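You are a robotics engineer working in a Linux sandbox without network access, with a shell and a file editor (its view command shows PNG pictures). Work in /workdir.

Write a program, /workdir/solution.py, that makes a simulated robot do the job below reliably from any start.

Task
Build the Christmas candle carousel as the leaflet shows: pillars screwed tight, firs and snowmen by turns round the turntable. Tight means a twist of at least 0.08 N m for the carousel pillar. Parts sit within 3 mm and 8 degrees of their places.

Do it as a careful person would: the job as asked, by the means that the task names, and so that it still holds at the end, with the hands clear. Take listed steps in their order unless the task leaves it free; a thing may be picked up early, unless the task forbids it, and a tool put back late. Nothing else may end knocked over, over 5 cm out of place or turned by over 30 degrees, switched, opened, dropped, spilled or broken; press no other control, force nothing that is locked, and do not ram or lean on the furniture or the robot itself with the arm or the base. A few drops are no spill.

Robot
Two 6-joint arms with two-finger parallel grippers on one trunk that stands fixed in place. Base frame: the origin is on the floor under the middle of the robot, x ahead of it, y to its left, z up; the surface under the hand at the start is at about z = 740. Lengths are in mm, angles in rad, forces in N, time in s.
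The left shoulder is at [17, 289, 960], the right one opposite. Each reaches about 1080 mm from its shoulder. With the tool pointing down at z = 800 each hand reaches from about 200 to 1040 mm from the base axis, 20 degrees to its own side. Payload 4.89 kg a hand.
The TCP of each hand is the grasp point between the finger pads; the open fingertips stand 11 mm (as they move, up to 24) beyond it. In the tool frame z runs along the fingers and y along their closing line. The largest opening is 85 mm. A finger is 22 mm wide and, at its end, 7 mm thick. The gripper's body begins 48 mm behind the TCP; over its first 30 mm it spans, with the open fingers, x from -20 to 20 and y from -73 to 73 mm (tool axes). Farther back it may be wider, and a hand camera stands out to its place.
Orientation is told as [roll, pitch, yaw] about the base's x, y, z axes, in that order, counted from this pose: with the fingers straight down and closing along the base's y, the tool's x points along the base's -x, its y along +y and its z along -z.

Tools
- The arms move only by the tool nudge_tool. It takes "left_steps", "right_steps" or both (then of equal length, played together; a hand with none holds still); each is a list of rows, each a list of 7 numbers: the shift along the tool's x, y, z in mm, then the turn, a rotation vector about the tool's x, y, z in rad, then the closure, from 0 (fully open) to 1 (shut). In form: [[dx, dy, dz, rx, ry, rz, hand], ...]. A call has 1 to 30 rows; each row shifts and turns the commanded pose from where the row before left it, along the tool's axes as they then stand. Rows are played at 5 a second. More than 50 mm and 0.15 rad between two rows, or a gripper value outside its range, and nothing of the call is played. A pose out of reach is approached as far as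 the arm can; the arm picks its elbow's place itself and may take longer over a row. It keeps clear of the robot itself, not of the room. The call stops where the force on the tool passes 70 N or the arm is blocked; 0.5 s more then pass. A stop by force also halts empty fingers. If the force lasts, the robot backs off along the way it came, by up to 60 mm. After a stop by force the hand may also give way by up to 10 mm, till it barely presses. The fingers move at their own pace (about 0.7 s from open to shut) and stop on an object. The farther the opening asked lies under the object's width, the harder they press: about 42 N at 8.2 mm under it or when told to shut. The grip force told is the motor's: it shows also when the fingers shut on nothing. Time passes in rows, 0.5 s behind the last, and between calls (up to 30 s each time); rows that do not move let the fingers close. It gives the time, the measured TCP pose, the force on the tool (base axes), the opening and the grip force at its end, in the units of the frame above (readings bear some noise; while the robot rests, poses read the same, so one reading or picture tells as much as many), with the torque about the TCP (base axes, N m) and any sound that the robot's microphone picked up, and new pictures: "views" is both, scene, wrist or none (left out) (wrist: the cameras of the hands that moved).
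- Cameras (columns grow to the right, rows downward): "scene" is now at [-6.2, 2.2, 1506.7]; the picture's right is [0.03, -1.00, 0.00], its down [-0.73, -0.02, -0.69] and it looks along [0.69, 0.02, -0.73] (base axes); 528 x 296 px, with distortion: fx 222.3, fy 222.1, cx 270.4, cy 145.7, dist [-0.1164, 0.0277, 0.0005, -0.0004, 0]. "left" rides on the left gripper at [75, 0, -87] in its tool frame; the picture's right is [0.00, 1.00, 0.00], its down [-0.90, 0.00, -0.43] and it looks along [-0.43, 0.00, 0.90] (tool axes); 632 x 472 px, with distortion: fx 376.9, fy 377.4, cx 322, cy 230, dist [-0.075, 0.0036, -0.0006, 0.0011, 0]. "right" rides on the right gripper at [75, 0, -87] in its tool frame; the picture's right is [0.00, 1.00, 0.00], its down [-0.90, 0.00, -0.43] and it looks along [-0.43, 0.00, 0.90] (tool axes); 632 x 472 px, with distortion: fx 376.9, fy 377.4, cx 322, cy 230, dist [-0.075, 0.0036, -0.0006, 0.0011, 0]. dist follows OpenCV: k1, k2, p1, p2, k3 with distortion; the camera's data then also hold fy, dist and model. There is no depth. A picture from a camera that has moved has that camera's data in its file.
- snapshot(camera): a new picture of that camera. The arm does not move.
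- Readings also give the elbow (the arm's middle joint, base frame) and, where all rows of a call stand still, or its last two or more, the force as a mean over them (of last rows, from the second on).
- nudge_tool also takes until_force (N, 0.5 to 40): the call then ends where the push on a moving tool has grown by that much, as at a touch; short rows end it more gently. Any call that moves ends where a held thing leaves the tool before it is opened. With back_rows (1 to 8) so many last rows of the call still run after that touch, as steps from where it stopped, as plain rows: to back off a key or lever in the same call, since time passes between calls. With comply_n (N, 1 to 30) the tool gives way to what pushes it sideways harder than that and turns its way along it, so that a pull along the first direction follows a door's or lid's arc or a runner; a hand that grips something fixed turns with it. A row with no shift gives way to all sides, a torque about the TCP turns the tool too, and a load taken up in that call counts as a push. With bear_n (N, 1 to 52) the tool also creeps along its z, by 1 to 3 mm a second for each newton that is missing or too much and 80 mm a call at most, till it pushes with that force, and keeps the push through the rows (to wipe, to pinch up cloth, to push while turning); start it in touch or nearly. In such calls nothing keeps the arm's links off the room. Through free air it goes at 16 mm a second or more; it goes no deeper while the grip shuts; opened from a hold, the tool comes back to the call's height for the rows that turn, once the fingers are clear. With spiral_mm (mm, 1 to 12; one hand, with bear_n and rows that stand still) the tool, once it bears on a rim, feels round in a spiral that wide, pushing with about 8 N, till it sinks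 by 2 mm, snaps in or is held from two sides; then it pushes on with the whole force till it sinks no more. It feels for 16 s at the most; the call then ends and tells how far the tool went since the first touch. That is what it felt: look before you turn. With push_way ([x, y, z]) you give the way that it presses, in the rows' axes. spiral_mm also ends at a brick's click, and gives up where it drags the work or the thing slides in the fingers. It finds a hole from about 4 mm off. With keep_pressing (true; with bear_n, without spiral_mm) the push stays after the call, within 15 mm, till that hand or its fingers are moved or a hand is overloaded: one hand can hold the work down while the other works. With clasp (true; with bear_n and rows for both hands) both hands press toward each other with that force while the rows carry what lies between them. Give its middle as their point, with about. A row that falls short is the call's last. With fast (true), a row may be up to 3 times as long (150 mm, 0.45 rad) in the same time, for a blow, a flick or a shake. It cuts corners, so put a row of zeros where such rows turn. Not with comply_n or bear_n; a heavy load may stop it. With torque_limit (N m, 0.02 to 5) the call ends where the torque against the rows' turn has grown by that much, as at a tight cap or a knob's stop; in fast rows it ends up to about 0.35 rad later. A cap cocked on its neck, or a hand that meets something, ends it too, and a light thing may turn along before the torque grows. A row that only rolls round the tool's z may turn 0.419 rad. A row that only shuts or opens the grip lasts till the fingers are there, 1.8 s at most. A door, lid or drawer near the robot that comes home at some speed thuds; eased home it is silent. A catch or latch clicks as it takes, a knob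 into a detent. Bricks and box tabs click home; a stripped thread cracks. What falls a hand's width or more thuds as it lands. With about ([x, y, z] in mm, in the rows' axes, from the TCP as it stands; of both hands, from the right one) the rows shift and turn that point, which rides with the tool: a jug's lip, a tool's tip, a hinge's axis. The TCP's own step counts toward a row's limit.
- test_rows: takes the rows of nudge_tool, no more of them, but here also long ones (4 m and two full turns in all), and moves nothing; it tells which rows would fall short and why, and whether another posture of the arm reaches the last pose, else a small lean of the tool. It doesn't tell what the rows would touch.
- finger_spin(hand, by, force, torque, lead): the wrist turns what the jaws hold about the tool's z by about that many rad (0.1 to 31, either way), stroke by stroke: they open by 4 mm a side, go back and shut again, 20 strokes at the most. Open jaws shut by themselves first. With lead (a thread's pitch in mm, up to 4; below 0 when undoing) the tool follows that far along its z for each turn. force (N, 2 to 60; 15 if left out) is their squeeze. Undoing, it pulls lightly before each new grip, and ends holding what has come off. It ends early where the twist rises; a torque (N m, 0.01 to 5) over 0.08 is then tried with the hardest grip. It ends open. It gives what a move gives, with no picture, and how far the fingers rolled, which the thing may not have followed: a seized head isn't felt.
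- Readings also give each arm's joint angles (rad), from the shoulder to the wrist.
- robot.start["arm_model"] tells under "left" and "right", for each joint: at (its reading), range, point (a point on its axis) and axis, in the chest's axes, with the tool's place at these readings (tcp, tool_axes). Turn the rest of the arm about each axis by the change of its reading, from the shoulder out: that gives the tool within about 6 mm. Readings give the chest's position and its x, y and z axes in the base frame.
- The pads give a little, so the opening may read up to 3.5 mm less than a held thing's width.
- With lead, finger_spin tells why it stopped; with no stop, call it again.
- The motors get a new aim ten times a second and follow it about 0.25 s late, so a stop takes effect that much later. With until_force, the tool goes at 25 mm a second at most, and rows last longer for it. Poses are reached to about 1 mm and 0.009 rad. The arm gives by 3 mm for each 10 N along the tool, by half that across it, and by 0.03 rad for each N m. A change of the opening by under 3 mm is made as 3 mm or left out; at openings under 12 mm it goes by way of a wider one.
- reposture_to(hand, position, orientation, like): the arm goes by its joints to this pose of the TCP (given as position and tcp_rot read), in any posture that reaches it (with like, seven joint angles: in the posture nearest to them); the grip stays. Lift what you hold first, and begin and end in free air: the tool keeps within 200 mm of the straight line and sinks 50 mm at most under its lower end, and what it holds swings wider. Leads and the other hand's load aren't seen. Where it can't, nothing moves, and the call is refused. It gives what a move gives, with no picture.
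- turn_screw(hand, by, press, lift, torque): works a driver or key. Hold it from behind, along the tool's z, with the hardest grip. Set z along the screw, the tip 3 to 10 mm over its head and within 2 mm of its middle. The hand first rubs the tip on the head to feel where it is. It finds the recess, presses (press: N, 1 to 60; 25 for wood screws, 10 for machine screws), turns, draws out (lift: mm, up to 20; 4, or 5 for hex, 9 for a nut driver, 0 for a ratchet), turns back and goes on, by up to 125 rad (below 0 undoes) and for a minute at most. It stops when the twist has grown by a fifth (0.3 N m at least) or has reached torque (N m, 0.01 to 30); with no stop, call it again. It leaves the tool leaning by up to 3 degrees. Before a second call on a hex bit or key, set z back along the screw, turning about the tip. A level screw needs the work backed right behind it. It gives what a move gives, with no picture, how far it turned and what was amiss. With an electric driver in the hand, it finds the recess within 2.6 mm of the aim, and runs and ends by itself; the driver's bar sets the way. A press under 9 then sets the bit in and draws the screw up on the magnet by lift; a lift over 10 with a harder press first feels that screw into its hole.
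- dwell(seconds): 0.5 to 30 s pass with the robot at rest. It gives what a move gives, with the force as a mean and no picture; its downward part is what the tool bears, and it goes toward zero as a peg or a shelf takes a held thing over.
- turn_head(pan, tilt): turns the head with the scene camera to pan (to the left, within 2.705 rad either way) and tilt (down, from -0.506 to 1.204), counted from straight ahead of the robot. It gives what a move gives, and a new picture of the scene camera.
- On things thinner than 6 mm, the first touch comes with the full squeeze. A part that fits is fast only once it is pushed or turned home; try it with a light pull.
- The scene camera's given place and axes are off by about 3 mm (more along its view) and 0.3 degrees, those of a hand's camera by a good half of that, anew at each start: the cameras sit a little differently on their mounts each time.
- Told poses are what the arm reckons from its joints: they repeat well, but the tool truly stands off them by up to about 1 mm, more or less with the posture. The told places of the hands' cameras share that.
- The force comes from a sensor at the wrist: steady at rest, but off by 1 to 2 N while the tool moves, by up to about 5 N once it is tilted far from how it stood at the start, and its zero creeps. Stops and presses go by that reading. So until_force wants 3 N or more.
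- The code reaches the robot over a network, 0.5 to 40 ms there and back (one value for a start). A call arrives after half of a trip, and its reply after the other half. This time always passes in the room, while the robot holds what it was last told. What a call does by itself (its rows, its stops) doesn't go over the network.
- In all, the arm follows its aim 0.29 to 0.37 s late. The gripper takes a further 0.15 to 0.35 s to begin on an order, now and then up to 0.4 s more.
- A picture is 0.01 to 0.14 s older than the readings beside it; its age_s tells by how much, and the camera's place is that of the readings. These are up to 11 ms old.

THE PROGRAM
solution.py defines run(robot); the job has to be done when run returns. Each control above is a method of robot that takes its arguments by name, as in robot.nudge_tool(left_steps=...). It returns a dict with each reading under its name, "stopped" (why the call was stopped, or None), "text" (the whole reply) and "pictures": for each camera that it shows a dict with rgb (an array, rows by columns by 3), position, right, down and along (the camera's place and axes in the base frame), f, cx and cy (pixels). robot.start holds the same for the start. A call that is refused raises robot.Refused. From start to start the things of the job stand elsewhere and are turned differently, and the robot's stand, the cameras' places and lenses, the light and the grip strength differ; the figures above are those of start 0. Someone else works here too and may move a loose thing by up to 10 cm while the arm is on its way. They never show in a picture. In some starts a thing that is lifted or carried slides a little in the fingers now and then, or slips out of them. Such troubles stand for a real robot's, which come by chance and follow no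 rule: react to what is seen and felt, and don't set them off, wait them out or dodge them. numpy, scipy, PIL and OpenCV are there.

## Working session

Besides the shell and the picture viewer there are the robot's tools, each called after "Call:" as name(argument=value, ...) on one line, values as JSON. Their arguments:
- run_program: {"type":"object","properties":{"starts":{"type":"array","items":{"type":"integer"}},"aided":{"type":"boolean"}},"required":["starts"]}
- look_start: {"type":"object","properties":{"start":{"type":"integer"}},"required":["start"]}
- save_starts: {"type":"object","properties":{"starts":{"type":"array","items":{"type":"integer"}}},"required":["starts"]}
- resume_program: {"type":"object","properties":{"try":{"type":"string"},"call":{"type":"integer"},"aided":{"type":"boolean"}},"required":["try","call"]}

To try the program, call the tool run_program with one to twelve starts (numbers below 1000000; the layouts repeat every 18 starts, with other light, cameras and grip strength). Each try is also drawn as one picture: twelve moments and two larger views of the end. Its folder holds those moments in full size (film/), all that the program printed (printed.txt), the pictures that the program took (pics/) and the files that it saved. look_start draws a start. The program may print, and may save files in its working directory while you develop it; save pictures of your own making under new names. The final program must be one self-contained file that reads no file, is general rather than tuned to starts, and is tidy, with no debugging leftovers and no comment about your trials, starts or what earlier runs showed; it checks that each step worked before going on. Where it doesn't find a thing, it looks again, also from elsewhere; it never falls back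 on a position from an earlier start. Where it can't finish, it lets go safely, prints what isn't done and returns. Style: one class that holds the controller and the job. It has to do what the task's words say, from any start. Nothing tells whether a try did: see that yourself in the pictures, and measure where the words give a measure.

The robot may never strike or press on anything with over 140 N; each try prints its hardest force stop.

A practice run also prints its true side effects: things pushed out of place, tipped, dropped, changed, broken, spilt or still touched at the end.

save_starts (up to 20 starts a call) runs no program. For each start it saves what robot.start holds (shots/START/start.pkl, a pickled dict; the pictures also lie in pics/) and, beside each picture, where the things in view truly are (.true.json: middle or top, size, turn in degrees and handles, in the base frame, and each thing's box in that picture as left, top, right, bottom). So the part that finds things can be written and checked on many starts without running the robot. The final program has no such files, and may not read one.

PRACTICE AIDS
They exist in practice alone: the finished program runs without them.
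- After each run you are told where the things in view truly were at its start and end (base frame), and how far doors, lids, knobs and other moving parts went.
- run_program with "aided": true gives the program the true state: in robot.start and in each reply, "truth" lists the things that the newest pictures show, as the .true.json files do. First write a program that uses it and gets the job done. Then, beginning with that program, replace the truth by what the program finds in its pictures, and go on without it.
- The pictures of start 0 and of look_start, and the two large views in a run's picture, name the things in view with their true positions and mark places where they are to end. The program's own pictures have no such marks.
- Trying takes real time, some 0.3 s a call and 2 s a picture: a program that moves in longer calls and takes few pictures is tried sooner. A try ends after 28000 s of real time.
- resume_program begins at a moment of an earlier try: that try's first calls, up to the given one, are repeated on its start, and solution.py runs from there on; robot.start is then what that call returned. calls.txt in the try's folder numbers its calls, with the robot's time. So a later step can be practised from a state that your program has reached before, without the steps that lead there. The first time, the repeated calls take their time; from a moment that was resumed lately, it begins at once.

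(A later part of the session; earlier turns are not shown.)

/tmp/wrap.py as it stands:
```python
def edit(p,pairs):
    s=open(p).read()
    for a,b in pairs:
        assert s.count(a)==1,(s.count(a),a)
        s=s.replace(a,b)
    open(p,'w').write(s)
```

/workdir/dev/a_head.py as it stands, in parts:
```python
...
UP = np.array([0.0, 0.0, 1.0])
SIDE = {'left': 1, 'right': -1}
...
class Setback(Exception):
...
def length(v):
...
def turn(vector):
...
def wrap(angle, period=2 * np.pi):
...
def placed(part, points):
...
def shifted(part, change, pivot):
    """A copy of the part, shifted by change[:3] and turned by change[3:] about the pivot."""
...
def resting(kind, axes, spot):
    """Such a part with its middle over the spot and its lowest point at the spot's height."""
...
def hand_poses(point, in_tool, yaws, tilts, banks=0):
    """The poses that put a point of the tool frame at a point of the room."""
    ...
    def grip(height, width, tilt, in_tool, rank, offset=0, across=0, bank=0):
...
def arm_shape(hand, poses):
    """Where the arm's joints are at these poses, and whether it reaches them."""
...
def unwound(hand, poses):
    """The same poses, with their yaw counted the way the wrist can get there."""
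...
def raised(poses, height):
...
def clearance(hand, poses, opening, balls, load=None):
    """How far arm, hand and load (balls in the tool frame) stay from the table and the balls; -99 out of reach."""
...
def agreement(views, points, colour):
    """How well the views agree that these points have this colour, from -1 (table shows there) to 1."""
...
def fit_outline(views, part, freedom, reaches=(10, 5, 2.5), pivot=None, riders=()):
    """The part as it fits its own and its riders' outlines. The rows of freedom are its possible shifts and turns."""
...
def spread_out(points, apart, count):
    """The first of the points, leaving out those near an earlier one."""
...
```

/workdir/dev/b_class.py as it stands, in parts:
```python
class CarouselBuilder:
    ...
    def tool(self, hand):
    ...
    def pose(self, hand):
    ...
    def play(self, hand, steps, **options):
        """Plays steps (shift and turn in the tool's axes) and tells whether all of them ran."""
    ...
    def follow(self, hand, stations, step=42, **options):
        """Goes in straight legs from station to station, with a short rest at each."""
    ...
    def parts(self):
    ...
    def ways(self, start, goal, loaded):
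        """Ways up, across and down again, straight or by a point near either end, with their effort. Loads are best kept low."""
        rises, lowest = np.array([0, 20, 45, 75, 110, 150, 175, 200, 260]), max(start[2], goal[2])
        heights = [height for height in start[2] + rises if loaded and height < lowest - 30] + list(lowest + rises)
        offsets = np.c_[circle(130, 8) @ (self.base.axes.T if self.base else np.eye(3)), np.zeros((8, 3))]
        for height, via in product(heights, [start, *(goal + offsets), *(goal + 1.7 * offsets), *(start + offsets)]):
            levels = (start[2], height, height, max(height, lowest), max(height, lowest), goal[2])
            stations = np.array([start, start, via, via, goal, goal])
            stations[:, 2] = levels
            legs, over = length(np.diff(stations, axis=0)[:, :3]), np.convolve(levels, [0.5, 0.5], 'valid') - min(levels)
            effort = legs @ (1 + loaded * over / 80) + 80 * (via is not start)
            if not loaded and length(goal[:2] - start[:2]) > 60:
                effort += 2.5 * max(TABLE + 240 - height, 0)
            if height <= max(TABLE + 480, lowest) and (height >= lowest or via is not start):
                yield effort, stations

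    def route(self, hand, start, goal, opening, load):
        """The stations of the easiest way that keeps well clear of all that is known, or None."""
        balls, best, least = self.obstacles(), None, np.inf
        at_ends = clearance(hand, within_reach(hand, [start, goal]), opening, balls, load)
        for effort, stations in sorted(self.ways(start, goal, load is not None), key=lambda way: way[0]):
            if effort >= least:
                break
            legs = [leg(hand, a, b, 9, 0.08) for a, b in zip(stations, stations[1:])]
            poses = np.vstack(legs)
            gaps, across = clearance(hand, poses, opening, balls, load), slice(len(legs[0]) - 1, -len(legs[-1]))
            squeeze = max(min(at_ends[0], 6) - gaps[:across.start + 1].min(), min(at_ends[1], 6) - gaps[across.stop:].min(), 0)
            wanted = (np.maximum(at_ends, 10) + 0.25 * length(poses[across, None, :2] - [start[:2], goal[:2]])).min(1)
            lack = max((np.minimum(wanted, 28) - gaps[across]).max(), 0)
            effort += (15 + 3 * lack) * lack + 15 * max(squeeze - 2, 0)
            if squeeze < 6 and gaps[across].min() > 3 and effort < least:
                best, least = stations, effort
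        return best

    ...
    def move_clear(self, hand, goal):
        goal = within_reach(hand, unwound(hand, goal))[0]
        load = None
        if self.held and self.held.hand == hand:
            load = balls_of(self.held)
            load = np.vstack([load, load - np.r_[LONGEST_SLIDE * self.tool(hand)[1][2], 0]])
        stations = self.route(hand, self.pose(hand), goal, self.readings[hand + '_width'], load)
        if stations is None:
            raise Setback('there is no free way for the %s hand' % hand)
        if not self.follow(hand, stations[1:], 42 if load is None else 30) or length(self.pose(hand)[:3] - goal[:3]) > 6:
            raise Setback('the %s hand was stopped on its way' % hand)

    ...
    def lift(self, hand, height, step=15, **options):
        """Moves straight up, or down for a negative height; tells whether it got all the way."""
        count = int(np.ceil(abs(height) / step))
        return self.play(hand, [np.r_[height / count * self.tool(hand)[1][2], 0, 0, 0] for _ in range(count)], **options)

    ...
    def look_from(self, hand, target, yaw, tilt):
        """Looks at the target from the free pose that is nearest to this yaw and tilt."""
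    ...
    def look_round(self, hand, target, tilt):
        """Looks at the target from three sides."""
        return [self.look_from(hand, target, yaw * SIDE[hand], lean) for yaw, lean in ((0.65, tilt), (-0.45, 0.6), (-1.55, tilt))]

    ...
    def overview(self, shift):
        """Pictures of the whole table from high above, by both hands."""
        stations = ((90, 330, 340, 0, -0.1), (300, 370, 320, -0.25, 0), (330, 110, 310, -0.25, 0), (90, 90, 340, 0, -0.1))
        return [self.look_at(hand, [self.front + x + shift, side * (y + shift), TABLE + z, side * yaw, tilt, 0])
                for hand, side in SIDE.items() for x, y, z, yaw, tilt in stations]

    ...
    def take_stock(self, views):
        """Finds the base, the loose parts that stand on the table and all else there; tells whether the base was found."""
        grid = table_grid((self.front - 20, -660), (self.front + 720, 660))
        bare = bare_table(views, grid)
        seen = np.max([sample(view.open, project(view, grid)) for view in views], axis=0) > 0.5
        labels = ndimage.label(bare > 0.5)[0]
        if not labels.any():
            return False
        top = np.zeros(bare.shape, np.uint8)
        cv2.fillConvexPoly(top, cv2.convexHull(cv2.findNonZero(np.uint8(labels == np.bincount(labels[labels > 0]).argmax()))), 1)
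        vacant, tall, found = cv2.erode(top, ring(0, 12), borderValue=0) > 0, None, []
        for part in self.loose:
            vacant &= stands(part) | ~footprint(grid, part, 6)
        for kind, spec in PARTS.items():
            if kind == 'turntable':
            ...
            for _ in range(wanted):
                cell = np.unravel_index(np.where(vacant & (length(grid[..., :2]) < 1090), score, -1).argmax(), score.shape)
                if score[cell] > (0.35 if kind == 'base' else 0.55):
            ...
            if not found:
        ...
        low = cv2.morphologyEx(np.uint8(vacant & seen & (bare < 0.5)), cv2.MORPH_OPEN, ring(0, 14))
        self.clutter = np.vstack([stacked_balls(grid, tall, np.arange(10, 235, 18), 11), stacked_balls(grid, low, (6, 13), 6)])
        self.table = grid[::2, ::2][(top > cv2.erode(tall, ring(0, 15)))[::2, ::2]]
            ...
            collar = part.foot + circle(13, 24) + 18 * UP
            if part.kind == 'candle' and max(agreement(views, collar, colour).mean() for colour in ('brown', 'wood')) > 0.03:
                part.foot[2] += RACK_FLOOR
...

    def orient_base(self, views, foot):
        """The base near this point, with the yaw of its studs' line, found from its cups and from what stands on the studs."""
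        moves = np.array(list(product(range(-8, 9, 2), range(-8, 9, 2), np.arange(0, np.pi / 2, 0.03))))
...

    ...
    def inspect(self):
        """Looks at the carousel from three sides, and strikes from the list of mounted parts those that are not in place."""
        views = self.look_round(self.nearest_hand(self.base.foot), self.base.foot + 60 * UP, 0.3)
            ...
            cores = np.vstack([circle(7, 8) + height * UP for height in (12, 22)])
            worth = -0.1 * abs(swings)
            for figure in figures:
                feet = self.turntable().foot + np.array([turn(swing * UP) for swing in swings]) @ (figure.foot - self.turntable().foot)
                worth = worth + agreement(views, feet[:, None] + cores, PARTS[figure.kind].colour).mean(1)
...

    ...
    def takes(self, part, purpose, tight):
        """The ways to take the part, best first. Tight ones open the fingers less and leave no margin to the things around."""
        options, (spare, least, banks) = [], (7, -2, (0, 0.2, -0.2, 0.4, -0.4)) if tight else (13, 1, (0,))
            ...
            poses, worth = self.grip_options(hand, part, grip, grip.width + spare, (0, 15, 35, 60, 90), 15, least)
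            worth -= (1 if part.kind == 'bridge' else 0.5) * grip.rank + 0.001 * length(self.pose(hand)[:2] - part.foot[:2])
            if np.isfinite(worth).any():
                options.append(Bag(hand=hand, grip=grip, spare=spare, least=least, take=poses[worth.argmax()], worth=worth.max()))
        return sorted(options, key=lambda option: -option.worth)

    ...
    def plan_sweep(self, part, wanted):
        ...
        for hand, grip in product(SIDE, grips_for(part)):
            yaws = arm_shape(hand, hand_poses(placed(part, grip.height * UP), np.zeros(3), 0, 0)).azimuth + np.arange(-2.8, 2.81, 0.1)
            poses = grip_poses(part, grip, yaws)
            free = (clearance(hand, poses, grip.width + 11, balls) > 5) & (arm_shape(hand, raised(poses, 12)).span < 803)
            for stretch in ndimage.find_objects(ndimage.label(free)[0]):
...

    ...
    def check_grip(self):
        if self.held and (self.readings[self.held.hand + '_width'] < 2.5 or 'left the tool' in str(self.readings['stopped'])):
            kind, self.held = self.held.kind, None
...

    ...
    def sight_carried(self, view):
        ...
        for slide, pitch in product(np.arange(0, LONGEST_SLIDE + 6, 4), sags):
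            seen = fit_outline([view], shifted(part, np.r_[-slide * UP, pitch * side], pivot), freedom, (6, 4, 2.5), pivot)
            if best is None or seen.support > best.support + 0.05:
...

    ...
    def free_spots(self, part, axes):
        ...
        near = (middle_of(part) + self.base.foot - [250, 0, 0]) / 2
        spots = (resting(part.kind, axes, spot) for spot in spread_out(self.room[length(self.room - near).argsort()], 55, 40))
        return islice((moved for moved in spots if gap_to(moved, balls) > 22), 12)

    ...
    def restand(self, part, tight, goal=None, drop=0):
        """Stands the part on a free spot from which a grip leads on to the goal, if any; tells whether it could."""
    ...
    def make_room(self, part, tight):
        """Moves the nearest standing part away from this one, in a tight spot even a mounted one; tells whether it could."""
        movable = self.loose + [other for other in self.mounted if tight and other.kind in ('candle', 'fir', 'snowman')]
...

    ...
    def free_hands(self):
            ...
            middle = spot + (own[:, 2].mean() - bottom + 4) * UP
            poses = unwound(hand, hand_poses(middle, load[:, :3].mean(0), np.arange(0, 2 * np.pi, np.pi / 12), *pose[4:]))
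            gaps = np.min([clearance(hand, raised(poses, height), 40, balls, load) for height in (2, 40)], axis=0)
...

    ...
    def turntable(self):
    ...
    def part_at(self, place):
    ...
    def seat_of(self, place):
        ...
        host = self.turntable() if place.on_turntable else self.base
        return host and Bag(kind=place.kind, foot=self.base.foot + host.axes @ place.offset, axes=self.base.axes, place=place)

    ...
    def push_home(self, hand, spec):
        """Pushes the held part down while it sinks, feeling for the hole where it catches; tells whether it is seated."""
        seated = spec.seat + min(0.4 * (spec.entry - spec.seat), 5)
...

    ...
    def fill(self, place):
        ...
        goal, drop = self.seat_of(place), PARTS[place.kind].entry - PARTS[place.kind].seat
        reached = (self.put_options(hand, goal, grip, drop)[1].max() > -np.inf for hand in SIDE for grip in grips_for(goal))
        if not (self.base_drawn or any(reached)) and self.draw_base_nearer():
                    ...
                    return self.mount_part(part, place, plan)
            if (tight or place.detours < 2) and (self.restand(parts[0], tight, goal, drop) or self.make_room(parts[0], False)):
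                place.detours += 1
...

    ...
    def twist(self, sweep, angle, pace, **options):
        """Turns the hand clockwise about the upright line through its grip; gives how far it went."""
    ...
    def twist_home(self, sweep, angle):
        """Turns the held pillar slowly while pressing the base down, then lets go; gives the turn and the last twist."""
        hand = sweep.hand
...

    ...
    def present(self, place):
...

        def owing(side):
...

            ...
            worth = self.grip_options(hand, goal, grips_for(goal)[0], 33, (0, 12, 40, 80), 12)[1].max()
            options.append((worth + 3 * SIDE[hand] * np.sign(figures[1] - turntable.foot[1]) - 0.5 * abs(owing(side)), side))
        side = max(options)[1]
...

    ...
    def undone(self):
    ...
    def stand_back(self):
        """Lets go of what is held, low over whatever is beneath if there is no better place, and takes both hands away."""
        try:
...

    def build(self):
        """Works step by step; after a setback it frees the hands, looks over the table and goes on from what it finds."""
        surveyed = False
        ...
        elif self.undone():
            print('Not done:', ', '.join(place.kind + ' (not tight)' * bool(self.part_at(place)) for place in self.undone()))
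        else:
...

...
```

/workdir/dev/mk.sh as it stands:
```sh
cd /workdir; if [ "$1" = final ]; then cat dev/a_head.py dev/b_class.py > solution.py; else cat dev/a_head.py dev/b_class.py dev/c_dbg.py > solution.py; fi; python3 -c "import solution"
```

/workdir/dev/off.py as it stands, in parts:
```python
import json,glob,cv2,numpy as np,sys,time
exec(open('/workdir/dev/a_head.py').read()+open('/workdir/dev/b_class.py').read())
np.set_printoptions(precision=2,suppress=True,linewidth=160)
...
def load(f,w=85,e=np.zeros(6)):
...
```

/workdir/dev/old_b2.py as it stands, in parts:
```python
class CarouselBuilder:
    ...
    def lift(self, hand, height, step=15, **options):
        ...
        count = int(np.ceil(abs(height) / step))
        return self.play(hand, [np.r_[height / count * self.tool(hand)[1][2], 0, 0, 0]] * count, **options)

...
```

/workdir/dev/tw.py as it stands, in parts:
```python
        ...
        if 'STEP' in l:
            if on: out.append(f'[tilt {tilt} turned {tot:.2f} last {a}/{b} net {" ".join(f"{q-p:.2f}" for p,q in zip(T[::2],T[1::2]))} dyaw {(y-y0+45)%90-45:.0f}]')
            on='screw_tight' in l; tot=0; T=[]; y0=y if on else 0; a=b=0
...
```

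```bash
cd /workdir && python3 - <<'E'
exec(open('/tmp/wrap.py').read())
N=lambda k:'\n'+' '*k
edit('/workdir/dev/b_class.py',[
("Ways up, across and down again, straight or by a point near either end, with their effort. Loads are best kept low.",
 "Ways up, across and down, straight or by a point near either end, and their effort. Loads are kept low."),
("legs, over = length(np.diff(stations, axis=0)[:, :3]), np.convolve","legs = length(np.diff(stations, axis=0)[:, :3])"+N(12)+"over = np.convolve"),
("gaps[:across.start + 1].min(), min(at_ends[1]","gaps[:across.start + 1].min(),"+N(26)+"min(at_ends[1]"),
("if not self.follow(hand, stations[1:], 42 if load is None else 30) or length",
 "arrived = self.follow(hand, stations[1:], 42 if load is None else 30)"+N(8)+"if not arrived or length"),
("return self.play(hand, [np.r_[height / count * self.tool(hand)[1][2], 0, 0, 0] for _ in range(count)], **options)",
 "return self.play(hand, [np.r_[height / count * self.tool(hand)[1][2], 0, 0, 0]] * count, **options)"),
("return [self.look_from(hand, target, yaw * SIDE[hand], lean) for yaw, lean in ((0.65, tilt), (-0.45, 0.6), (-1.55, tilt))]",
 "angles = (0.65, tilt), (-0.45, 0.6), (-1.55, tilt)"+N(8)+"return [self.look_from(hand, target, yaw * SIDE[hand], lean) for yaw, lean in angles]"),
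("(300, 370, 320, -0.25, 0), (330,","(300, 370, 320, -0.25, 0),"+N(20)+"(330,"),
("Finds the base, the loose parts that stand on the table and all else there; tells whether the base was found.",
 "Finds the base, the standing loose parts and all else on the table; tells whether the base was found."),
("        top = np.zeros(bare.shape, np.uint8)\n        cv2.fillConvexPoly(top, cv2.convexHull(cv2.findNonZero(np.uint8(labels == np.bincount(labels[labels > 0]).argmax()))), 1)",
 "        top, largest = np.zeros(bare.shape, np.uint8), labels == np.bincount(labels[labels > 0]).argmax()\n        cv2.fillConvexPoly(top, cv2.convexHull(cv2.findNonZero(np.uint8(largest))), 1)"),
("cell = np.unravel_index(np.where(vacant & (length(grid[..., :2]) < 1090), score, -1).argmax(), score.shape)",
 "best = np.where(vacant & (length(grid[..., :2]) < 1090), score, -1).argmax()"+N(16)+"cell = np.unravel_index(best, score.shape)"),
("np.arange(10, 235, 18), 11), stacked","np.arange(10, 235, 18), 11),"+N(34)+"stacked"),
("if part.kind == 'candle' and max(agreement(views, collar, colour).mean() for colour in ('brown', 'wood')) > 0.03:",
 "racked = max(agreement(views, collar, colour).mean() for colour in ('brown', 'wood')) > 0.03"+N(12)+"if part.kind == 'candle' and racked:"),
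("The base near this point, with the yaw of its studs' line, found from its cups and from what stands on the studs.",
 "The base near this point, with the yaw of its studs' line, found from its cups and its studs."),
("Looks at the carousel from three sides, and strikes from the list of mounted parts those that are not in place.",
 "Looks at the carousel from three sides, and no longer counts as mounted what is not in its place."),
("            worth = -0.1 * abs(swings)\n","            worth, spins = -0.1 * abs(swings), np.array([turn(swing * UP) for swing in swings])\n"),
("np.array([turn(swing * UP) for swing in swings]) @ (figure","spins @ (figure"),
("The ways to take the part, best first. Tight ones open the fingers less and leave no margin to the things around.",
 "The ways to take the part, best first. Tight ones open the fingers less and leave no margin around them."),
("grip.rank + 0.001 * length(self.pose(hand)[:2] - part.foot[:2])","grip.rank"+N(12)+"worth -= 0.001 * length(self.pose(hand)[:2] - part.foot[:2])"),
("least=least, take=poses","least=least,"+N(35)+"take=poses"),
("yaws = arm_shape(hand, hand_poses(placed(part, grip.height * UP), np.zeros(3), 0, 0)).azimuth + np.arange(-2.8, 2.81, 0.1)",
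 "azimuth = arm_shape(hand, hand_poses(placed(part, grip.height * UP), np.zeros(3), 0, 0)).azimuth"+N(12)+"yaws = azimuth + np.arange(-2.8, 2.81, 0.1)"),
("free = (clearance(hand, poses, grip.width + 11, balls) > 5) & (arm_shape(hand, raised(poses, 12)).span < 803)",
 "free = clearance(hand, poses, grip.width + 11, balls) > 5"+N(12)+"free &= arm_shape(hand, raised(poses, 12)).span < 803"),
("if self.held and (self.readings[self.held.hand + '_width'] < 2.5 or 'left the tool' in str(self.readings['stopped'])):",
 "lost = 'left the tool' in str(self.readings['stopped'])"+N(8)+"if self.held and (lost or self.readings[self.held.hand + '_width'] < 2.5):"),
("seen = fit_outline([view], shifted(part, np.r_[-slide * UP, pitch * side], pivot), freedom,",
 "guess = shifted(part, np.r_[-slide * UP, pitch * side], pivot)"+N(12)+"seen = fit_outline([view], guess, freedom,"),
("spots = (resting(part.kind, axes, spot) for spot in spread_out(self.room[length(self.room - near).argsort()], 55, 40))",
 "spots = spread_out(self.room[length(self.room - near).argsort()], 55, 40)"+N(8)+"choices = (resting(part.kind, axes, spot) for spot in spots)"),
("for moved in spots if gap_to","for moved in choices if gap_to"),
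("Moves the nearest standing part away from this one, in a tight spot even a mounted one; tells whether it could.",
 "Moves the nearest standing part away from this one, if tight even a mounted one; tells whether it could."),
("poses = unwound(hand, hand_poses(middle, load[:, :3].mean(0), np.arange(0, 2 * np.pi, np.pi / 12), *pose[4:]))",
 "yaws = np.arange(0, 2 * np.pi, np.pi / 12)"+N(12)+"poses = unwound(hand, hand_poses(middle, load[:, :3].mean(0), yaws, *pose[4:]))"),
("host.axes @ place.offset, axes=self.base.axes","host.axes @ place.offset,"+N(28)+"axes=self.base.axes"),
("Pushes the held part down while it sinks, feeling for the hole where it catches; tells whether it is seated.",
 "Pushes the held part down, feeling for the hole where it catches; tells whether it is seated."),
("> -np.inf for hand in SIDE for grip","> -np.inf"+N(19)+"for hand in SIDE for grip"),
("if (tight or place.detours < 2) and (self.restand(parts[0], tight, goal, drop) or self.make_room(parts[0], False)):",
 "may_detour = tight or place.detours < 2"+N(12)+"if may_detour and (self.restand(parts[0], tight, goal, drop) or self.make_room(parts[0], False)):"),
("Turns the held pillar slowly while pressing the base down, then lets go; gives the turn and the last twist.",
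 "Turns the held pillar slowly while pressing the base down and lets go; gives the turn and the last twist."),
("options.append((worth + 3 * SIDE[hand] * np.sign(figures[1] - turntable.foot[1]) - 0.5 * abs(owing(side)), side))",
 "worth += 3 * SIDE[hand] * np.sign(figures[1] - turntable.foot[1]) - 0.5 * abs(owing(side))"+N(12)+"options.append((worth, side))"),
("Lets go of what is held, low over whatever is beneath if there is no better place, and takes both hands away.",
 "Puts down what is held, at worst on whatever is beneath, and takes both hands away."),
("Works step by step; after a setback it frees the hands, looks over the table and goes on from what it finds.",
 "Works step by step; after a setback it frees the hands, looks over the table and goes on from there."),
("print('Not done:', ', '.join(place.kind + ' (not tight)' * bool(self.part_at(place)) for place in self.undone()))",
 "names = [place.kind + ' (not tight)' * bool(self.part_at(place)) for place in self.undone()]"+N(12)+"print('Not done:', ', '.join(names))"),
])
E
awk 'length>120{print FILENAME FNR": "length}' dev/a_head.py dev/b_class.py
sed -i 's/^INJECT={.*$/INJECT={}\nINJECT_SET={"pillar":.4,"turntable":.8,"bridge":.5,"fan":.5,"finial":.3,"candle":.15,"fir":.15,"snowman":.15}/' dev/c_dbg.py
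sh dev/mk.sh final && python3 -m pyflakes solution.py 2>&1 | head; sh dev/mk.sh; python3 dev/ttest.py 025_start145:finial | cut -c1-150
```

```text
python3.13: No module named pyflakes
025_start145 708 [639.41  85.43 750.88] lean 3.13 bearing -2.1
  take finial right tilt -2.25 h 8 spare 13 [626.09  77.84 770.     0.52   0.88   0.  ] put [606.44  50.   769.46   0.    -0.68   0.  ] 18.8
```

Call:
run_program(starts=[162,163,164,165,166,167,168,169,170])

```text
start 162: the program ran to its end; ended at 831 s after 418 calls; force stops 0; side effects: none; picture: runs/035_start162/film.png
truly, at the start (base frame, mm): carousel base middle [713.0, -68.0, 755.0], turned -105.0 degrees; finial middle [849.0, 279.0, 754.0], turned -177.0 degrees; finial middle [870.0, -87.0, 754.0], turned 179.0 degrees; carousel turntable middle [820.0, -277.0, 835.0], turned 59.0 degrees; wooden fir middle [658.0, -225.0, 768.0], turned 178.0 degrees; wooden snowman middle [540.0, 68.0, 767.0], turned -154.0 degrees; wooden fir middle [639.0, -362.0, 768.0], turned -145.0 degrees; wooden snowman middle [665.0, -312.0, 767.0], turned -125.0 degrees; carousel bridge middle [560.0, -93.0, 746.0], turned -81.0 degrees; fan wheel middle [647.0, 215.0, 760.0], turned -32.0 degrees; short candle middle [612.0, -253.0, 771.0], turned 57.0 degrees; short candle middle [483.0, -312.0, 771.0], turned -29.0 degrees; short candle middle [545.0, -300.0, 775.0], turned -90.0 degrees; short candle middle [566.0, -406.0, 771.0], turned 83.0 degrees; carousel pillar middle [819.0, 122.0, 814.0], turned -89.0 degrees; carousel pillar middle [867.0, 177.0, 814.0], turned -54.0 degrees
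truly, at the end (base frame, mm): carousel base middle [705.0, -66.0, 755.0], turned -117.0 degrees; finial middle [675.0, -125.0, 910.0], turned 63.0 degrees; finial middle [735.0, -7.0, 910.0], turned -136.0 degrees; carousel turntable middle [705.0, -66.0, 856.0], turned -28.0 degrees; wooden fir middle [733.0, -81.0, 794.0], turned -34.0 degrees; wooden snowman middle [720.0, -38.0, 793.0], turned 41.0 degrees; wooden fir middle [677.0, -51.0, 794.0], turned -160.0 degrees; wooden snowman middle [690.0, -94.0, 793.0], turned -103.0 degrees; carousel bridge middle [705.0, -66.0, 889.0], turned -117.0 degrees; fan wheel middle [705.0, -66.0, 951.0], turned -55.0 degrees; short candle middle [773.0, -44.0, 789.0], turned -124.0 degrees; short candle middle [683.0, 3.0, 789.0], turned -29.0 degrees; short candle middle [726.0, -135.0, 789.0], turned 37.0 degrees; short candle middle [636.0, -88.0, 789.0], turned 97.0 degrees; carousel pillar middle [735.0, -8.0, 833.0], turned -113.0 degrees; carousel pillar middle [674.0, -125.0, 833.0], turned -79.0 degrees
The carousel is built.

start 163: the program ran to its end; ended at 1016 s after 509 calls; force stops 0; side effects: none; picture: runs/035_start163/film.png
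truly, at the start (base frame, mm): carousel base middle [821.0, 32.0, 755.0], turned -94.0 degrees; finial middle [681.0, 85.0, 754.0], turned 57.0 degrees; finial middle [854.0, 223.0, 754.0], turned -147.0 degrees; carousel turntable middle [898.0, -163.0, 835.0], turned -79.0 degrees; wooden fir middle [665.0, -53.0, 768.0], turned -138.0 degrees; wooden snowman middle [676.0, 164.0, 767.0], turned 75.0 degrees; wooden fir middle [846.0, -262.0, 768.0], turned 67.0 degrees; wooden snowman middle [668.0, 11.0, 767.0], turned -134.0 degrees; carousel bridge middle [572.0, 28.0, 746.0], turned -115.0 degrees; fan wheel middle [655.0, 409.0, 760.0], turned -15.0 degrees; short candle middle [745.0, -168.0, 771.0], turned -50.0 degrees; short candle middle [586.0, -142.0, 775.0], turned -101.0 degrees; short candle middle [696.0, -101.0, 771.0], turned -143.0 degrees; short candle middle [595.0, -282.0, 771.0], turned 49.0 degrees; carousel pillar middle [798.0, 177.0, 814.0], turned -73.0 degrees; carousel pillar middle [722.0, 252.0, 814.0], turned -83.0 degrees
truly, at the end (base frame, mm): carousel base middle [821.0, 29.0, 755.0], turned -94.0 degrees; finial middle [826.0, 95.0, 910.0], turned 130.0 degrees; carousel turntable middle [821.0, 29.0, 856.0], turned 176.0 degrees; wooden fir middle [853.0, 27.0, 794.0], turned 66.0 degrees; wooden snowman middle [824.0, 61.0, 793.0], turned -22.0 degrees; wooden fir middle [790.0, 31.0, 794.0], turned 68.0 degrees; wooden snowman middle [819.0, -3.0, 793.0], turned -21.0 degrees; carousel bridge middle [821.0, 28.0, 889.0], turned -94.0 degrees; fan wheel middle [821.0, 29.0, 951.0], turned -45.0 degrees; short candle middle [868.0, -26.0, 789.0], turned -80.0 degrees; short candle middle [774.0, 83.0, 789.0], turned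 -93.0 degrees; short candle middle [876.0, 76.0, 789.0], turned -98.0 degrees; short candle middle [766.0, -18.0, 789.0], turned 72.0 degrees; carousel pillar middle [826.0, 94.0, 833.0], turned -82.0 degrees; carousel pillar middle [816.0, -37.0, 833.0], turned -102.0 degrees
Setback: the fingers did not close on the bridge
Setback: the bridge is not held where it should be
The carousel is built.

start 164: the program ran to its end; ended at 942 s after 488 calls; force stops 0; side effects: none; picture: runs/035_start164/film.png
truly, at the start (base frame, mm): carousel base middle [781.0, 58.0, 755.0], turned -3.0 degrees; finial middle [595.0, -12.0, 754.0], turned -86.0 degrees; finial middle [588.0, 99.0, 754.0], turned -78.0 degrees; carousel turntable middle [753.0, -132.0, 835.0], turned 65.0 degrees; wooden fir middle [636.0, -29.0, 768.0], turned -8.0 degrees; wooden snowman middle [745.0, -231.0, 767.0], turned 26.0 degrees; wooden fir middle [642.0, -274.0, 768.0], turned -156.0 degrees; wooden snowman middle [650.0, -111.0, 767.0], turned 33.0 degrees; carousel bridge middle [517.0, 49.0, 746.0], turned -85.0 degrees; fan wheel middle [620.0, 294.0, 760.0], turned 75.0 degrees; short candle middle [511.0, -92.0, 775.0], turned -94.0 degrees; short candle middle [649.0, -166.0, 771.0], turned 89.0 degrees; short candle middle [650.0, -201.0, 771.0], turned 9.0 degrees; short candle middle [567.0, -263.0, 771.0], turned -154.0 degrees; carousel pillar middle [846.0, 220.0, 814.0], turned -123.0 degrees; carousel pillar middle [765.0, 282.0, 814.0], turned -127.0 degrees
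truly, at the end (base frame, mm): carousel base middle [786.0, 59.0, 755.0], turned -2.0 degrees; finial middle [721.0, 62.0, 910.0], turned -58.0 degrees; finial middle [852.0, 57.0, 910.0], turned -63.0 degrees; carousel turntable middle [786.0, 59.0, 856.0], turned 88.0 degrees; wooden fir middle [787.0, 91.0, 794.0], turned -122.0 degrees; wooden snowman middle [818.0, 58.0, 793.0], turned -171.0 degrees; wooden fir middle [785.0, 28.0, 794.0], turned -74.0 degrees; wooden snowman middle [754.0, 61.0, 793.0], turned -39.0 degrees; carousel bridge middle [786.0, 59.0, 889.0], turned -2.0 degrees; fan wheel middle [786.0, 60.0, 951.0], turned 60.0 degrees; short candle middle [737.0, 112.0, 789.0], turned -123.0 degrees; short candle middle [839.0, 109.0, 789.0], turned 36.0 degrees; short candle middle [835.0, 7.0, 789.0], turned 99.0 degrees; short candle middle [733.0, 11.0, 789.0], turned -93.0 degrees; carousel pillar middle [852.0, 57.0, 833.0], turned -130.0 degrees; carousel pillar middle [720.0, 62.0, 833.0], turned -144.0 degrees
Setback: the snowman slipped out
The carousel is built.

start 165: the program ran to its end; ended at 835 s after 434 calls; force stops 0; side effects: none; picture: runs/035_start165/film.png
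truly, at the start (base frame, mm): carousel base middle [689.0, 115.0, 755.0], turned 7.0 degrees; finial middle [627.0, -112.0, 754.0], turned 165.0 degrees; finial middle [858.0, 247.0, 754.0], turned 145.0 degrees; carousel turntable middle [768.0, -133.0, 835.0], turned -171.0 degrees; wooden fir middle [838.0, 71.0, 768.0], turned -119.0 degrees; wooden snowman middle [804.0, -51.0, 767.0], turned 78.0 degrees; wooden fir middle [659.0, -246.0, 768.0], turned 38.0 degrees; wooden snowman middle [509.0, 51.0, 767.0], turned -163.0 degrees; carousel bridge middle [492.0, -117.0, 746.0], turned 88.0 degrees; fan wheel middle [652.0, 332.0, 760.0], turned -98.0 degrees; short candle middle [608.0, -19.0, 771.0], turned 177.0 degrees; short candle middle [601.0, -60.0, 771.0], turned -121.0 degrees; short candle middle [676.0, -82.0, 771.0], turned 109.0 degrees; short candle middle [619.0, -292.0, 771.0], turned -109.0 degrees; carousel pillar middle [859.0, 178.0, 814.0], turned -84.0 degrees; carousel pillar middle [796.0, 275.0, 814.0], turned -114.0 degrees
truly, at the end (base frame, mm): carousel base middle [685.0, 118.0, 755.0], turned 3.0 degrees; finial middle [619.0, 115.0, 910.0], turned -165.0 degrees; finial middle [751.0, 121.0, 910.0], turned 146.0 degrees; carousel turntable middle [685.0, 118.0, 856.0], turned -177.0 degrees; wooden fir middle [683.0, 150.0, 794.0], turned 105.0 degrees; wooden snowman middle [717.0, 120.0, 793.0], turned -124.0 degrees; wooden fir middle [687.0, 86.0, 794.0], turned 113.0 degrees; wooden snowman middle [653.0, 116.0, 793.0], turned 154.0 degrees; carousel bridge middle [685.0, 118.0, 889.0], turned 3.0 degrees; fan wheel middle [685.0, 118.0, 951.0], turned -121.0 degrees; short candle middle [738.0, 69.0, 789.0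], turned -108.0 degrees; short candle middle [637.0, 64.0, 789.0], turned -76.0 degrees; short candle middle [734.0, 171.0, 789.0], turned 27.0 degrees; short candle middle [632.0, 167.0, 789.0], turned -169.0 degrees; carousel pillar middle [751.0, 121.0, 833.0], turned -96.0 degrees; carousel pillar middle [619.0, 115.0, 833.0], turned -131.0 degrees
The carousel is built.

start 166: the program ran to its end; ended at 1022 s after 463 calls; force stops 0; side effects: none; picture: runs/035_start166/film.png
truly, at the start (base frame, mm): carousel base middle [713.0, 71.0, 755.0], turned -92.0 degrees; finial middle [817.0, 379.0, 754.0], turned 46.0 degrees; finial middle [830.0, 227.0, 754.0], turned -148.0 degrees; carousel turntable middle [835.0, -167.0, 835.0], turned 176.0 degrees; wooden fir middle [802.0, -79.0, 768.0], turned -152.0 degrees; wooden snowman middle [850.0, -48.0, 767.0], turned 59.0 degrees; wooden fir middle [714.0, -327.0, 768.0], turned -7.0 degrees; wooden snowman middle [498.0, -340.0, 767.0], turned -155.0 degrees; carousel bridge middle [532.0, 68.0, 746.0], turned 60.0 degrees; fan wheel middle [643.0, 335.0, 760.0], turned -109.0 degrees; short candle middle [725.0, -126.0, 771.0], turned 86.0 degrees; short candle middle [497.0, -147.0, 771.0], turned 132.0 degrees; short candle middle [609.0, -269.0, 771.0], turned -70.0 degrees; short candle middle [621.0, -359.0, 771.0], turned -128.0 degrees; carousel pillar middle [859.0, 99.0, 814.0], turned -60.0 degrees; carousel pillar middle [842.0, 165.0, 814.0], turned -89.0 degrees
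truly, at the end (base frame, mm): carousel base middle [716.0, 72.0, 755.0], turned -93.0 degrees; finial middle [719.0, 138.0, 910.0], turned 129.0 degrees; carousel turntable middle [716.0, 72.0, 856.0], turned 88.0 degrees; wooden fir middle [748.0, 71.0, 794.0], turned 133.0 degrees; wooden snowman middle [714.0, 41.0, 793.0], turned 110.0 degrees; wooden fir middle [684.0, 74.0, 794.0], turned -12.0 degrees; wooden snowman middle [717.0, 104.0, 793.0], turned 131.0 degrees; carousel bridge middle [716.0, 72.0, 889.0], turned 87.0 degrees; fan wheel middle [716.0, 73.0, 951.0], turned -132.0 degrees; short candle middle [769.0, 120.0, 789.0], turned 148.0 degrees; short candle middle [764.0, 19.0, 789.0], turned -93.0 degrees; short candle middle [667.0, 126.0, 789.0], turned -55.0 degrees; short candle middle [662.0, 24.0, 789.0], turned -97.0 degrees; carousel pillar middle [712.0, 6.0, 833.0], turned -67.0 degrees; carousel pillar middle [719.0, 138.0, 833.0], turned -90.0 degrees
The carousel is built.

start 167: the program ran to its end; ended at 834 s after 417 calls; force stops 0; side effects: none; picture: runs/035_start167/film.png
truly, at the start (base frame, mm): carousel base middle [792.0, -11.0, 755.0], turned -89.0 degrees; finial middle [801.0, 118.0, 754.0], turned -178.0 degrees; finial middle [949.0, 168.0, 754.0], turned -151.0 degrees; carousel turntable middle [931.0, -189.0, 835.0], turned -130.0 degrees; wooden fir middle [765.0, -133.0, 768.0], turned -89.0 degrees; wooden snowman middle [716.0, -430.0, 767.0], turned -52.0 degrees; wooden fir middle [776.0, -401.0, 768.0], turned 59.0 degrees; wooden snowman middle [865.0, -297.0, 767.0], turned 9.0 degrees; carousel bridge middle [644.0, -17.0, 746.0], turned -78.0 degrees; fan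 wheel middle [770.0, 385.0, 760.0], turned 175.0 degrees; short candle middle [730.0, -291.0, 771.0], turned -150.0 degrees; short candle middle [708.0, -208.0, 771.0], turned -44.0 degrees; short candle middle [590.0, -219.0, 771.0], turned 111.0 degrees; short candle middle [786.0, -314.0, 771.0], turned -83.0 degrees; carousel pillar middle [825.0, 230.0, 814.0], turned -91.0 degrees; carousel pillar middle [878.0, 227.0, 814.0], turned -62.0 degrees
truly, at the end (base frame, mm): carousel base middle [793.0, -12.0, 755.0], turned -94.0 degrees; finial middle [797.0, 54.0, 910.0], turned -162.0 degrees; carousel turntable middle [793.0, -12.0, 856.0], turned 176.0 degrees; wooden fir middle [825.0, -15.0, 794.0], turned 53.0 degrees; wooden snowman middle [795.0, 19.0, 793.0], turned -124.0 degrees; wooden fir middle [761.0, -10.0, 794.0], turned 67.0 degrees; wooden snowman middle [791.0, -44.0, 793.0], turned 106.0 degrees; carousel bridge middle [793.0, -13.0, 889.0], turned -94.0 degrees; fan wheel middle [793.0, -12.0, 951.0], turned 145.0 degrees; short candle middle [840.0, -66.0, 789.0], turned 0.0 degrees; short candle middle [847.0, 35.0, 789.0], turned -167.0 degrees; short candle middle [745.0, 42.0, 789.0], turned 119.0 degrees; short candle middle [739.0, -60.0, 789.0], turned -61.0 degrees; carousel pillar middle [797.0, 54.0, 833.0], turned -103.0 degrees; carousel pillar middle [789.0, -78.0, 833.0], turned -80.0 degrees
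The carousel is built.

start 168: the program ran to its end; ended at 845 s after 428 calls; force stops 0; side effects: none; picture: runs/035_start168/film.png
truly, at the start (base frame, mm): carousel base middle [781.0, 50.0, 755.0], turned 178.0 degrees; finial middle [520.0, -90.0, 754.0], turned 76.0 degrees; finial middle [669.0, 306.0, 754.0], turned 59.0 degrees; carousel turntable middle [797.0, -221.0, 835.0], turned -52.0 degrees; wooden fir middle [637.0, -130.0, 768.0], turned 101.0 degrees; wooden snowman middle [481.0, -136.0, 767.0], turned 81.0 degrees; wooden fir middle [650.0, -333.0, 768.0], turned -131.0 degrees; wooden snowman middle [655.0, -11.0, 767.0], turned 160.0 degrees; carousel bridge middle [600.0, 79.0, 746.0], turned -94.0 degrees; fan wheel middle [545.0, 279.0, 760.0], turned 11.0 degrees; short candle middle [574.0, -48.0, 771.0], turned 64.0 degrees; short candle middle [574.0, -175.0, 775.0], turned -91.0 degrees; short candle middle [552.0, -318.0, 771.0], turned -44.0 degrees; short candle middle [495.0, -268.0, 771.0], turned -120.0 degrees; carousel pillar middle [725.0, 220.0, 814.0], turned -87.0 degrees; carousel pillar middle [812.0, 304.0, 814.0], turned -58.0 degrees
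truly, at the end (base frame, mm): carousel base middle [783.0, 48.0, 755.0], turned 178.0 degrees; finial middle [717.0, 50.0, 910.0], turned 114.0 degrees; finial middle [849.0, 46.0, 910.0], turned 59.0 degrees; carousel turntable middle [783.0, 48.0, 856.0], turned -93.0 degrees; wooden fir middle [785.0, 80.0, 794.0], turned -15.0 degrees; wooden snowman middle [751.0, 49.0, 793.0], turned 51.0 degrees; wooden fir middle [782.0, 16.0, 794.0], turned -39.0 degrees; wooden snowman middle [815.0, 46.0, 793.0], turned -50.0 degrees; carousel bridge middle [782.0, 47.0, 889.0], turned 178.0 degrees; fan wheel middle [783.0, 48.0, 951.0], turned -4.0 degrees; short candle middle [836.0, 97.0, 789.0], turned -26.0 degrees; short candle middle [832.0, -5.0, 789.0], turned -7.0 degrees; short candle middle [730.0, -2.0, 789.0], turned 24.0 degrees; short candle middle [734.0, 101.0, 789.0], turned -135.0 degrees; carousel pillar middle [849.0, 46.0, 833.0], turned -95.0 degrees; carousel pillar middle [717.0, 50.0, 833.0], turned -79.0 degrees
The carousel is built.

start 169: the program ran to its end; ended at 839 s after 408 calls; force stops 0; side effects: none; picture: runs/035_start169/film.png
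truly, at the start (base frame, mm): carousel base middle [685.0, 2.0, 755.0], turned -87.0 degrees; finial middle [788.0, 150.0, 754.0], turned -128.0 degrees; finial middle [569.0, 137.0, 754.0], turned 42.0 degrees; carousel turntable middle [760.0, -241.0, 835.0], turned 150.0 degrees; wooden fir middle [638.0, -161.0, 768.0], turned 6.0 degrees; wooden snowman middle [817.0, -96.0, 767.0], turned 20.0 degrees; wooden fir middle [609.0, -332.0, 768.0], turned 5.0 degrees; wooden snowman middle [556.0, -119.0, 767.0], turned 101.0 degrees; carousel bridge middle [524.0, -7.0, 746.0], turned -91.0 degrees; fan wheel middle [613.0, 277.0, 760.0], turned -72.0 degrees; short candle middle [490.0, -151.0, 771.0], turned -132.0 degrees; short candle middle [650.0, -249.0, 771.0], turned 160.0 degrees; short candle middle [482.0, -292.0, 771.0], turned 87.0 degrees; short candle middle [535.0, -362.0, 771.0], turned -144.0 degrees; carousel pillar middle [743.0, 172.0, 814.0], turned -77.0 degrees; carousel pillar middle [764.0, 242.0, 814.0], turned -63.0 degrees
truly, at the end (base frame, mm): carousel base middle [683.0, -2.0, 755.0], turned -96.0 degrees; finial middle [690.0, 63.0, 910.0], turned 142.0 degrees; finial middle [676.0, -68.0, 910.0], turned -40.0 degrees; carousel turntable middle [683.0, -2.0, 856.0], turned 82.0 degrees; wooden fir middle [715.0, -7.0, 794.0], turned 169.0 degrees; wooden snowman middle [679.0, -34.0, 793.0], turned 83.0 degrees; wooden fir middle [652.0, 3.0, 794.0], turned 4.0 degrees; wooden snowman middle [688.0, 29.0, 793.0], turned -48.0 degrees; carousel bridge middle [683.0, -2.0, 889.0], turned -96.0 degrees; fan wheel middle [684.0, -2.0, 951.0], turned -94.0 degrees; short candle middle [740.0, 43.0, 789.0], turned 116.0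 degrees; short candle middle [729.0, -58.0, 789.0], turned -57.0 degrees; short candle middle [627.0, -47.0, 789.0], turned 110.0 degrees; short candle middle [637.0, 54.0, 789.0], turned -114.0 degrees; carousel pillar middle [676.0, -68.0, 833.0], turned -109.0 degrees; carousel pillar middle [690.0, 64.0, 833.0], turned -85.0 degrees
The carousel is built.

start 170: the program ran to its end; ended at 1219 s after 607 calls; force stops 0; side effects: none; picture: runs/035_start170/film.png
truly, at the start (base frame, mm): carousel base middle [881.0, -52.0, 755.0], turned 162.0 degrees; finial middle [698.0, 90.0, 754.0], turned 60.0 degrees; finial middle [593.0, 48.0, 754.0], turned -117.0 degrees; carousel turntable middle [926.0, -241.0, 835.0], turned -87.0 degrees; wooden fir middle [681.0, -151.0, 768.0], turned 92.0 degrees; wooden snowman middle [599.0, -110.0, 767.0], turned 12.0 degrees; wooden fir middle [718.0, -284.0, 768.0], turned -71.0 degrees; wooden snowman middle [931.0, -379.0, 767.0], turned -27.0 degrees; carousel bridge middle [654.0, -57.0, 746.0], turned -1.0 degrees; fan wheel middle [658.0, 228.0, 760.0], turned 90.0 degrees; short candle middle [593.0, -265.0, 771.0], turned -39.0 degrees; short candle middle [659.0, -218.0, 775.0], turned 67.0 degrees; short candle middle [651.0, -298.0, 775.0], turned -96.0 degrees; short candle middle [606.0, -391.0, 771.0], turned 24.0 degrees; carousel pillar middle [792.0, 138.0, 814.0], turned -54.0 degrees; carousel pillar middle [957.0, 181.0, 814.0], turned -84.0 degrees
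truly, at the end (base frame, mm): carousel base middle [879.0, -55.0, 755.0], turned 158.0 degrees; finial middle [818.0, -31.0, 910.0], turned -170.0 degrees; carousel turntable middle [879.0, -55.0, 856.0], turned -115.0 degrees; wooden snowman middle [908.0, -68.0, 793.0], turned 130.0 degrees; wooden fir middle [866.0, -83.0, 794.0], turned -4.0 degrees; wooden snowman middle [850.0, -41.0, 793.0], turned -53.0 degrees; carousel bridge middle [878.0, -55.0, 889.0], turned -22.0 degrees; fan wheel middle [879.0, -55.0, 951.0], turned 74.0 degrees; short candle middle [851.0, 12.0, 789.0], turned -76.0 degrees; short candle middle [907.0, -121.0, 789.0], turned -21.0 degrees; short candle middle [813.0, -83.0, 789.0], turned 76.0 degrees; carousel pillar middle [818.0, -30.0, 833.0], turned 136.0 degrees; carousel pillar middle [940.0, -79.0, 833.0], turned -110.0 degrees; card holder middle [653.0, -279.0, 749.0], turned -96.0 degrees
Setback: the pillar slipped out
Setback: the pillar slipped out
Setback: the fingers did not close on the fan
The carousel is built.
```

```bash
cd /workdir; sed -i 's/{q-p:.2f}/{p-q:.2f}/' dev/tw.py; python3 dev/tw.py runs/035_start* | cut -c1-150; grep -B3 "SETBACK" runs/035_start170/log.txt | sed 's/  */ /g' | cut -c1-200 | head -9; ls runs/035_start170/film | tail -4
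```

```text
62 [tilt 0 turned 25.33 last 0.04/0.06 net 0.21 dyaw -9] [tilt 0 turned 25.25 last 0.04/0.06 net 0.24 dyaw -3]
63 [tilt 0 turned 25.34 last 0.04/0.06 net 0.21 dyaw -0] [tilt 0 turned 25.24 last 0.04/0.06 net 0.21 dyaw 0]
64 [tilt 0 turned 25.23 last 0.05/0.06 net 0.18 dyaw 0] [tilt 0 turned 25.22 last 0.04/0.06 net 0.28 dyaw -1]
65 [tilt 0 turned 25.18 last 0.05/0.06 net 0.24 dyaw -3] [tilt 0 turned 25.17 last 0.05/0.06 net 0.22 dyaw -1]
66 [tilt 0 turned 25.20 last 0.04/0.06 net 0.19 dyaw -1] [tilt 0 turned 25.19 last 0.04/0.06 net 0.18 dyaw 0]
67 [tilt 0 turned 25.17 last 0.05/0.06 net 0.24 dyaw -1] [tilt 0 turned 25.19 last 0.04/0.06 net 0.26 dyaw -4]
68 [tilt 0 turned 25.23 last 0.05/0.06 net 0.24 dyaw -1] [tilt 0 turned 25.20 last 0.04/0.06 net 0.21 dyaw 1]
69 [tilt 0 turned 25.19 last 0.04/0.06 net 0.24 dyaw -3] [tilt 0 turned 25.26 last 0.04/0.06 net 0.24 dyaw -7]
70 [tilt 0.6 turned 25.21 last 0.05/0.06 net 0.25 dyaw -1] [tilt 0 turned 25.24 last 0.04/0.06 net 0.18 dyaw -3]
 129 285.6 settle 1 [-0.4, 0.3, -0.4]
 132 288.7 held pillar d [0.7, 0.1, -0.4] w 23.4 {'out': 0.8, 'no': 188} 
 133 288.7 !! ['stopped in row 12 (left hand): the held thing left the tool; the commanded pose is now the measured one'] pillar from [791.5, 137.5, 740.0] at [818.5, -30.1, 922.8]
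 133 292.3 SETBACK the pillar slipped out
--
 169 366.8 sight pillar [716.2, 71.0, 752.4] moved [0.2, 0.1, 0.0] {'out': 0.58, 'no': 308} 
 171 371.3 settle 0 [0.1, 0.1, -0.0]
 174 374.4 !! ['stopped in row 15 (right hand): the held thing left the tool; the commanded pose is now the measured one'] pillar from [716.2, 71.0, 752.4] at [745.0, 27.8, 828.2]
 174 377.9 SETBACK the pillar slipped out
08_752s.png
09_878s.png
10_1081s.png
11_1219s.png
```

View /workdir/runs/035_start170/film.png

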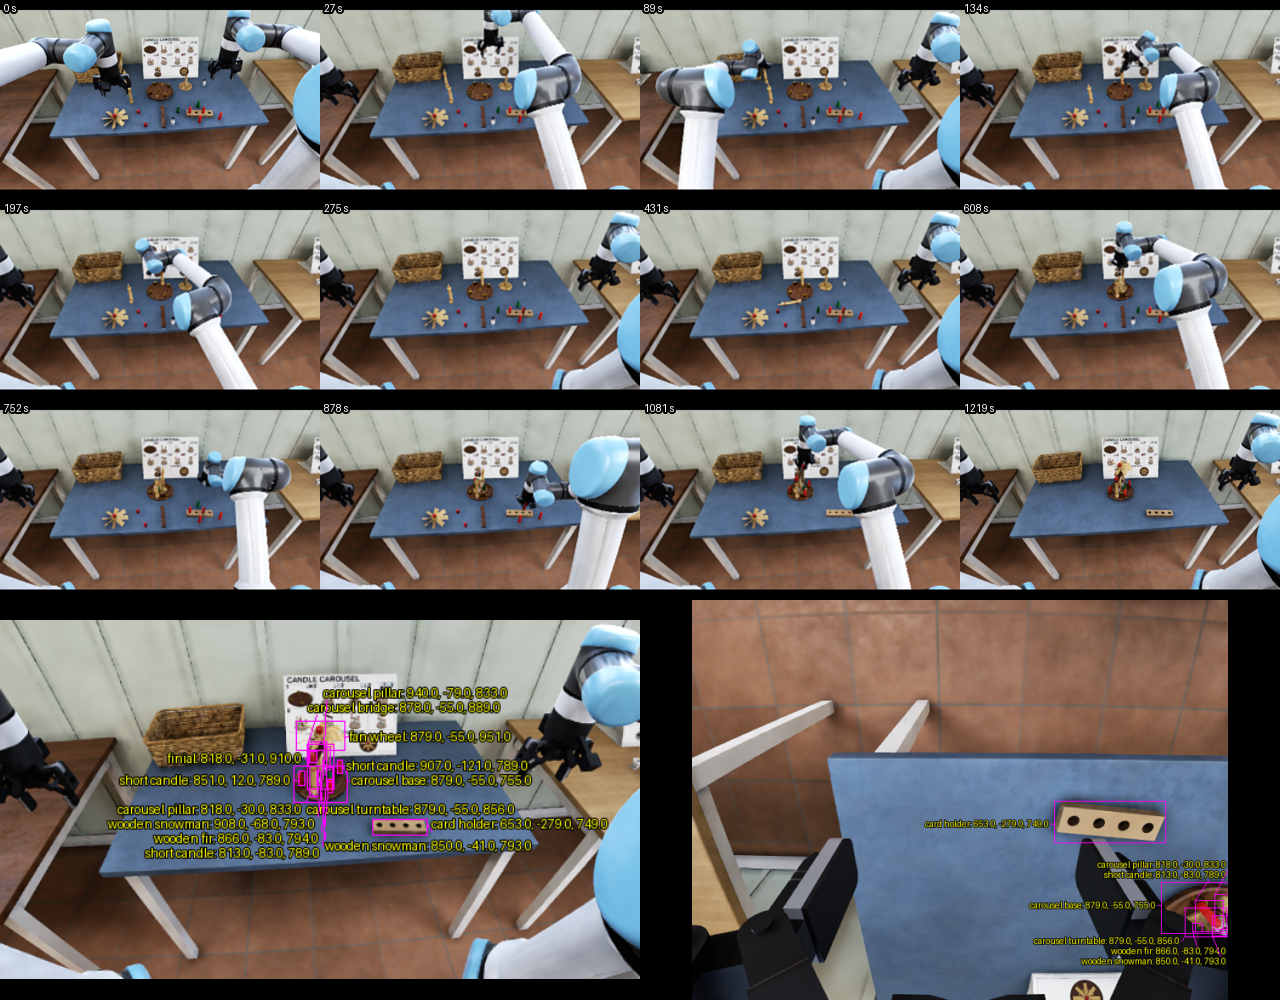

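```bash
cd /workdir && grep -il "crack" runs/035_*/log.txt | wc -l; sh dev/mk.sh final && wc -l solution.py && grep -n -i "truth\|open(\|debug\|inject\|start [0-9]\|pickle" solution.py | head; cp solution.py dev/final_v1.py
```

```text
0
1773 solution.py
```

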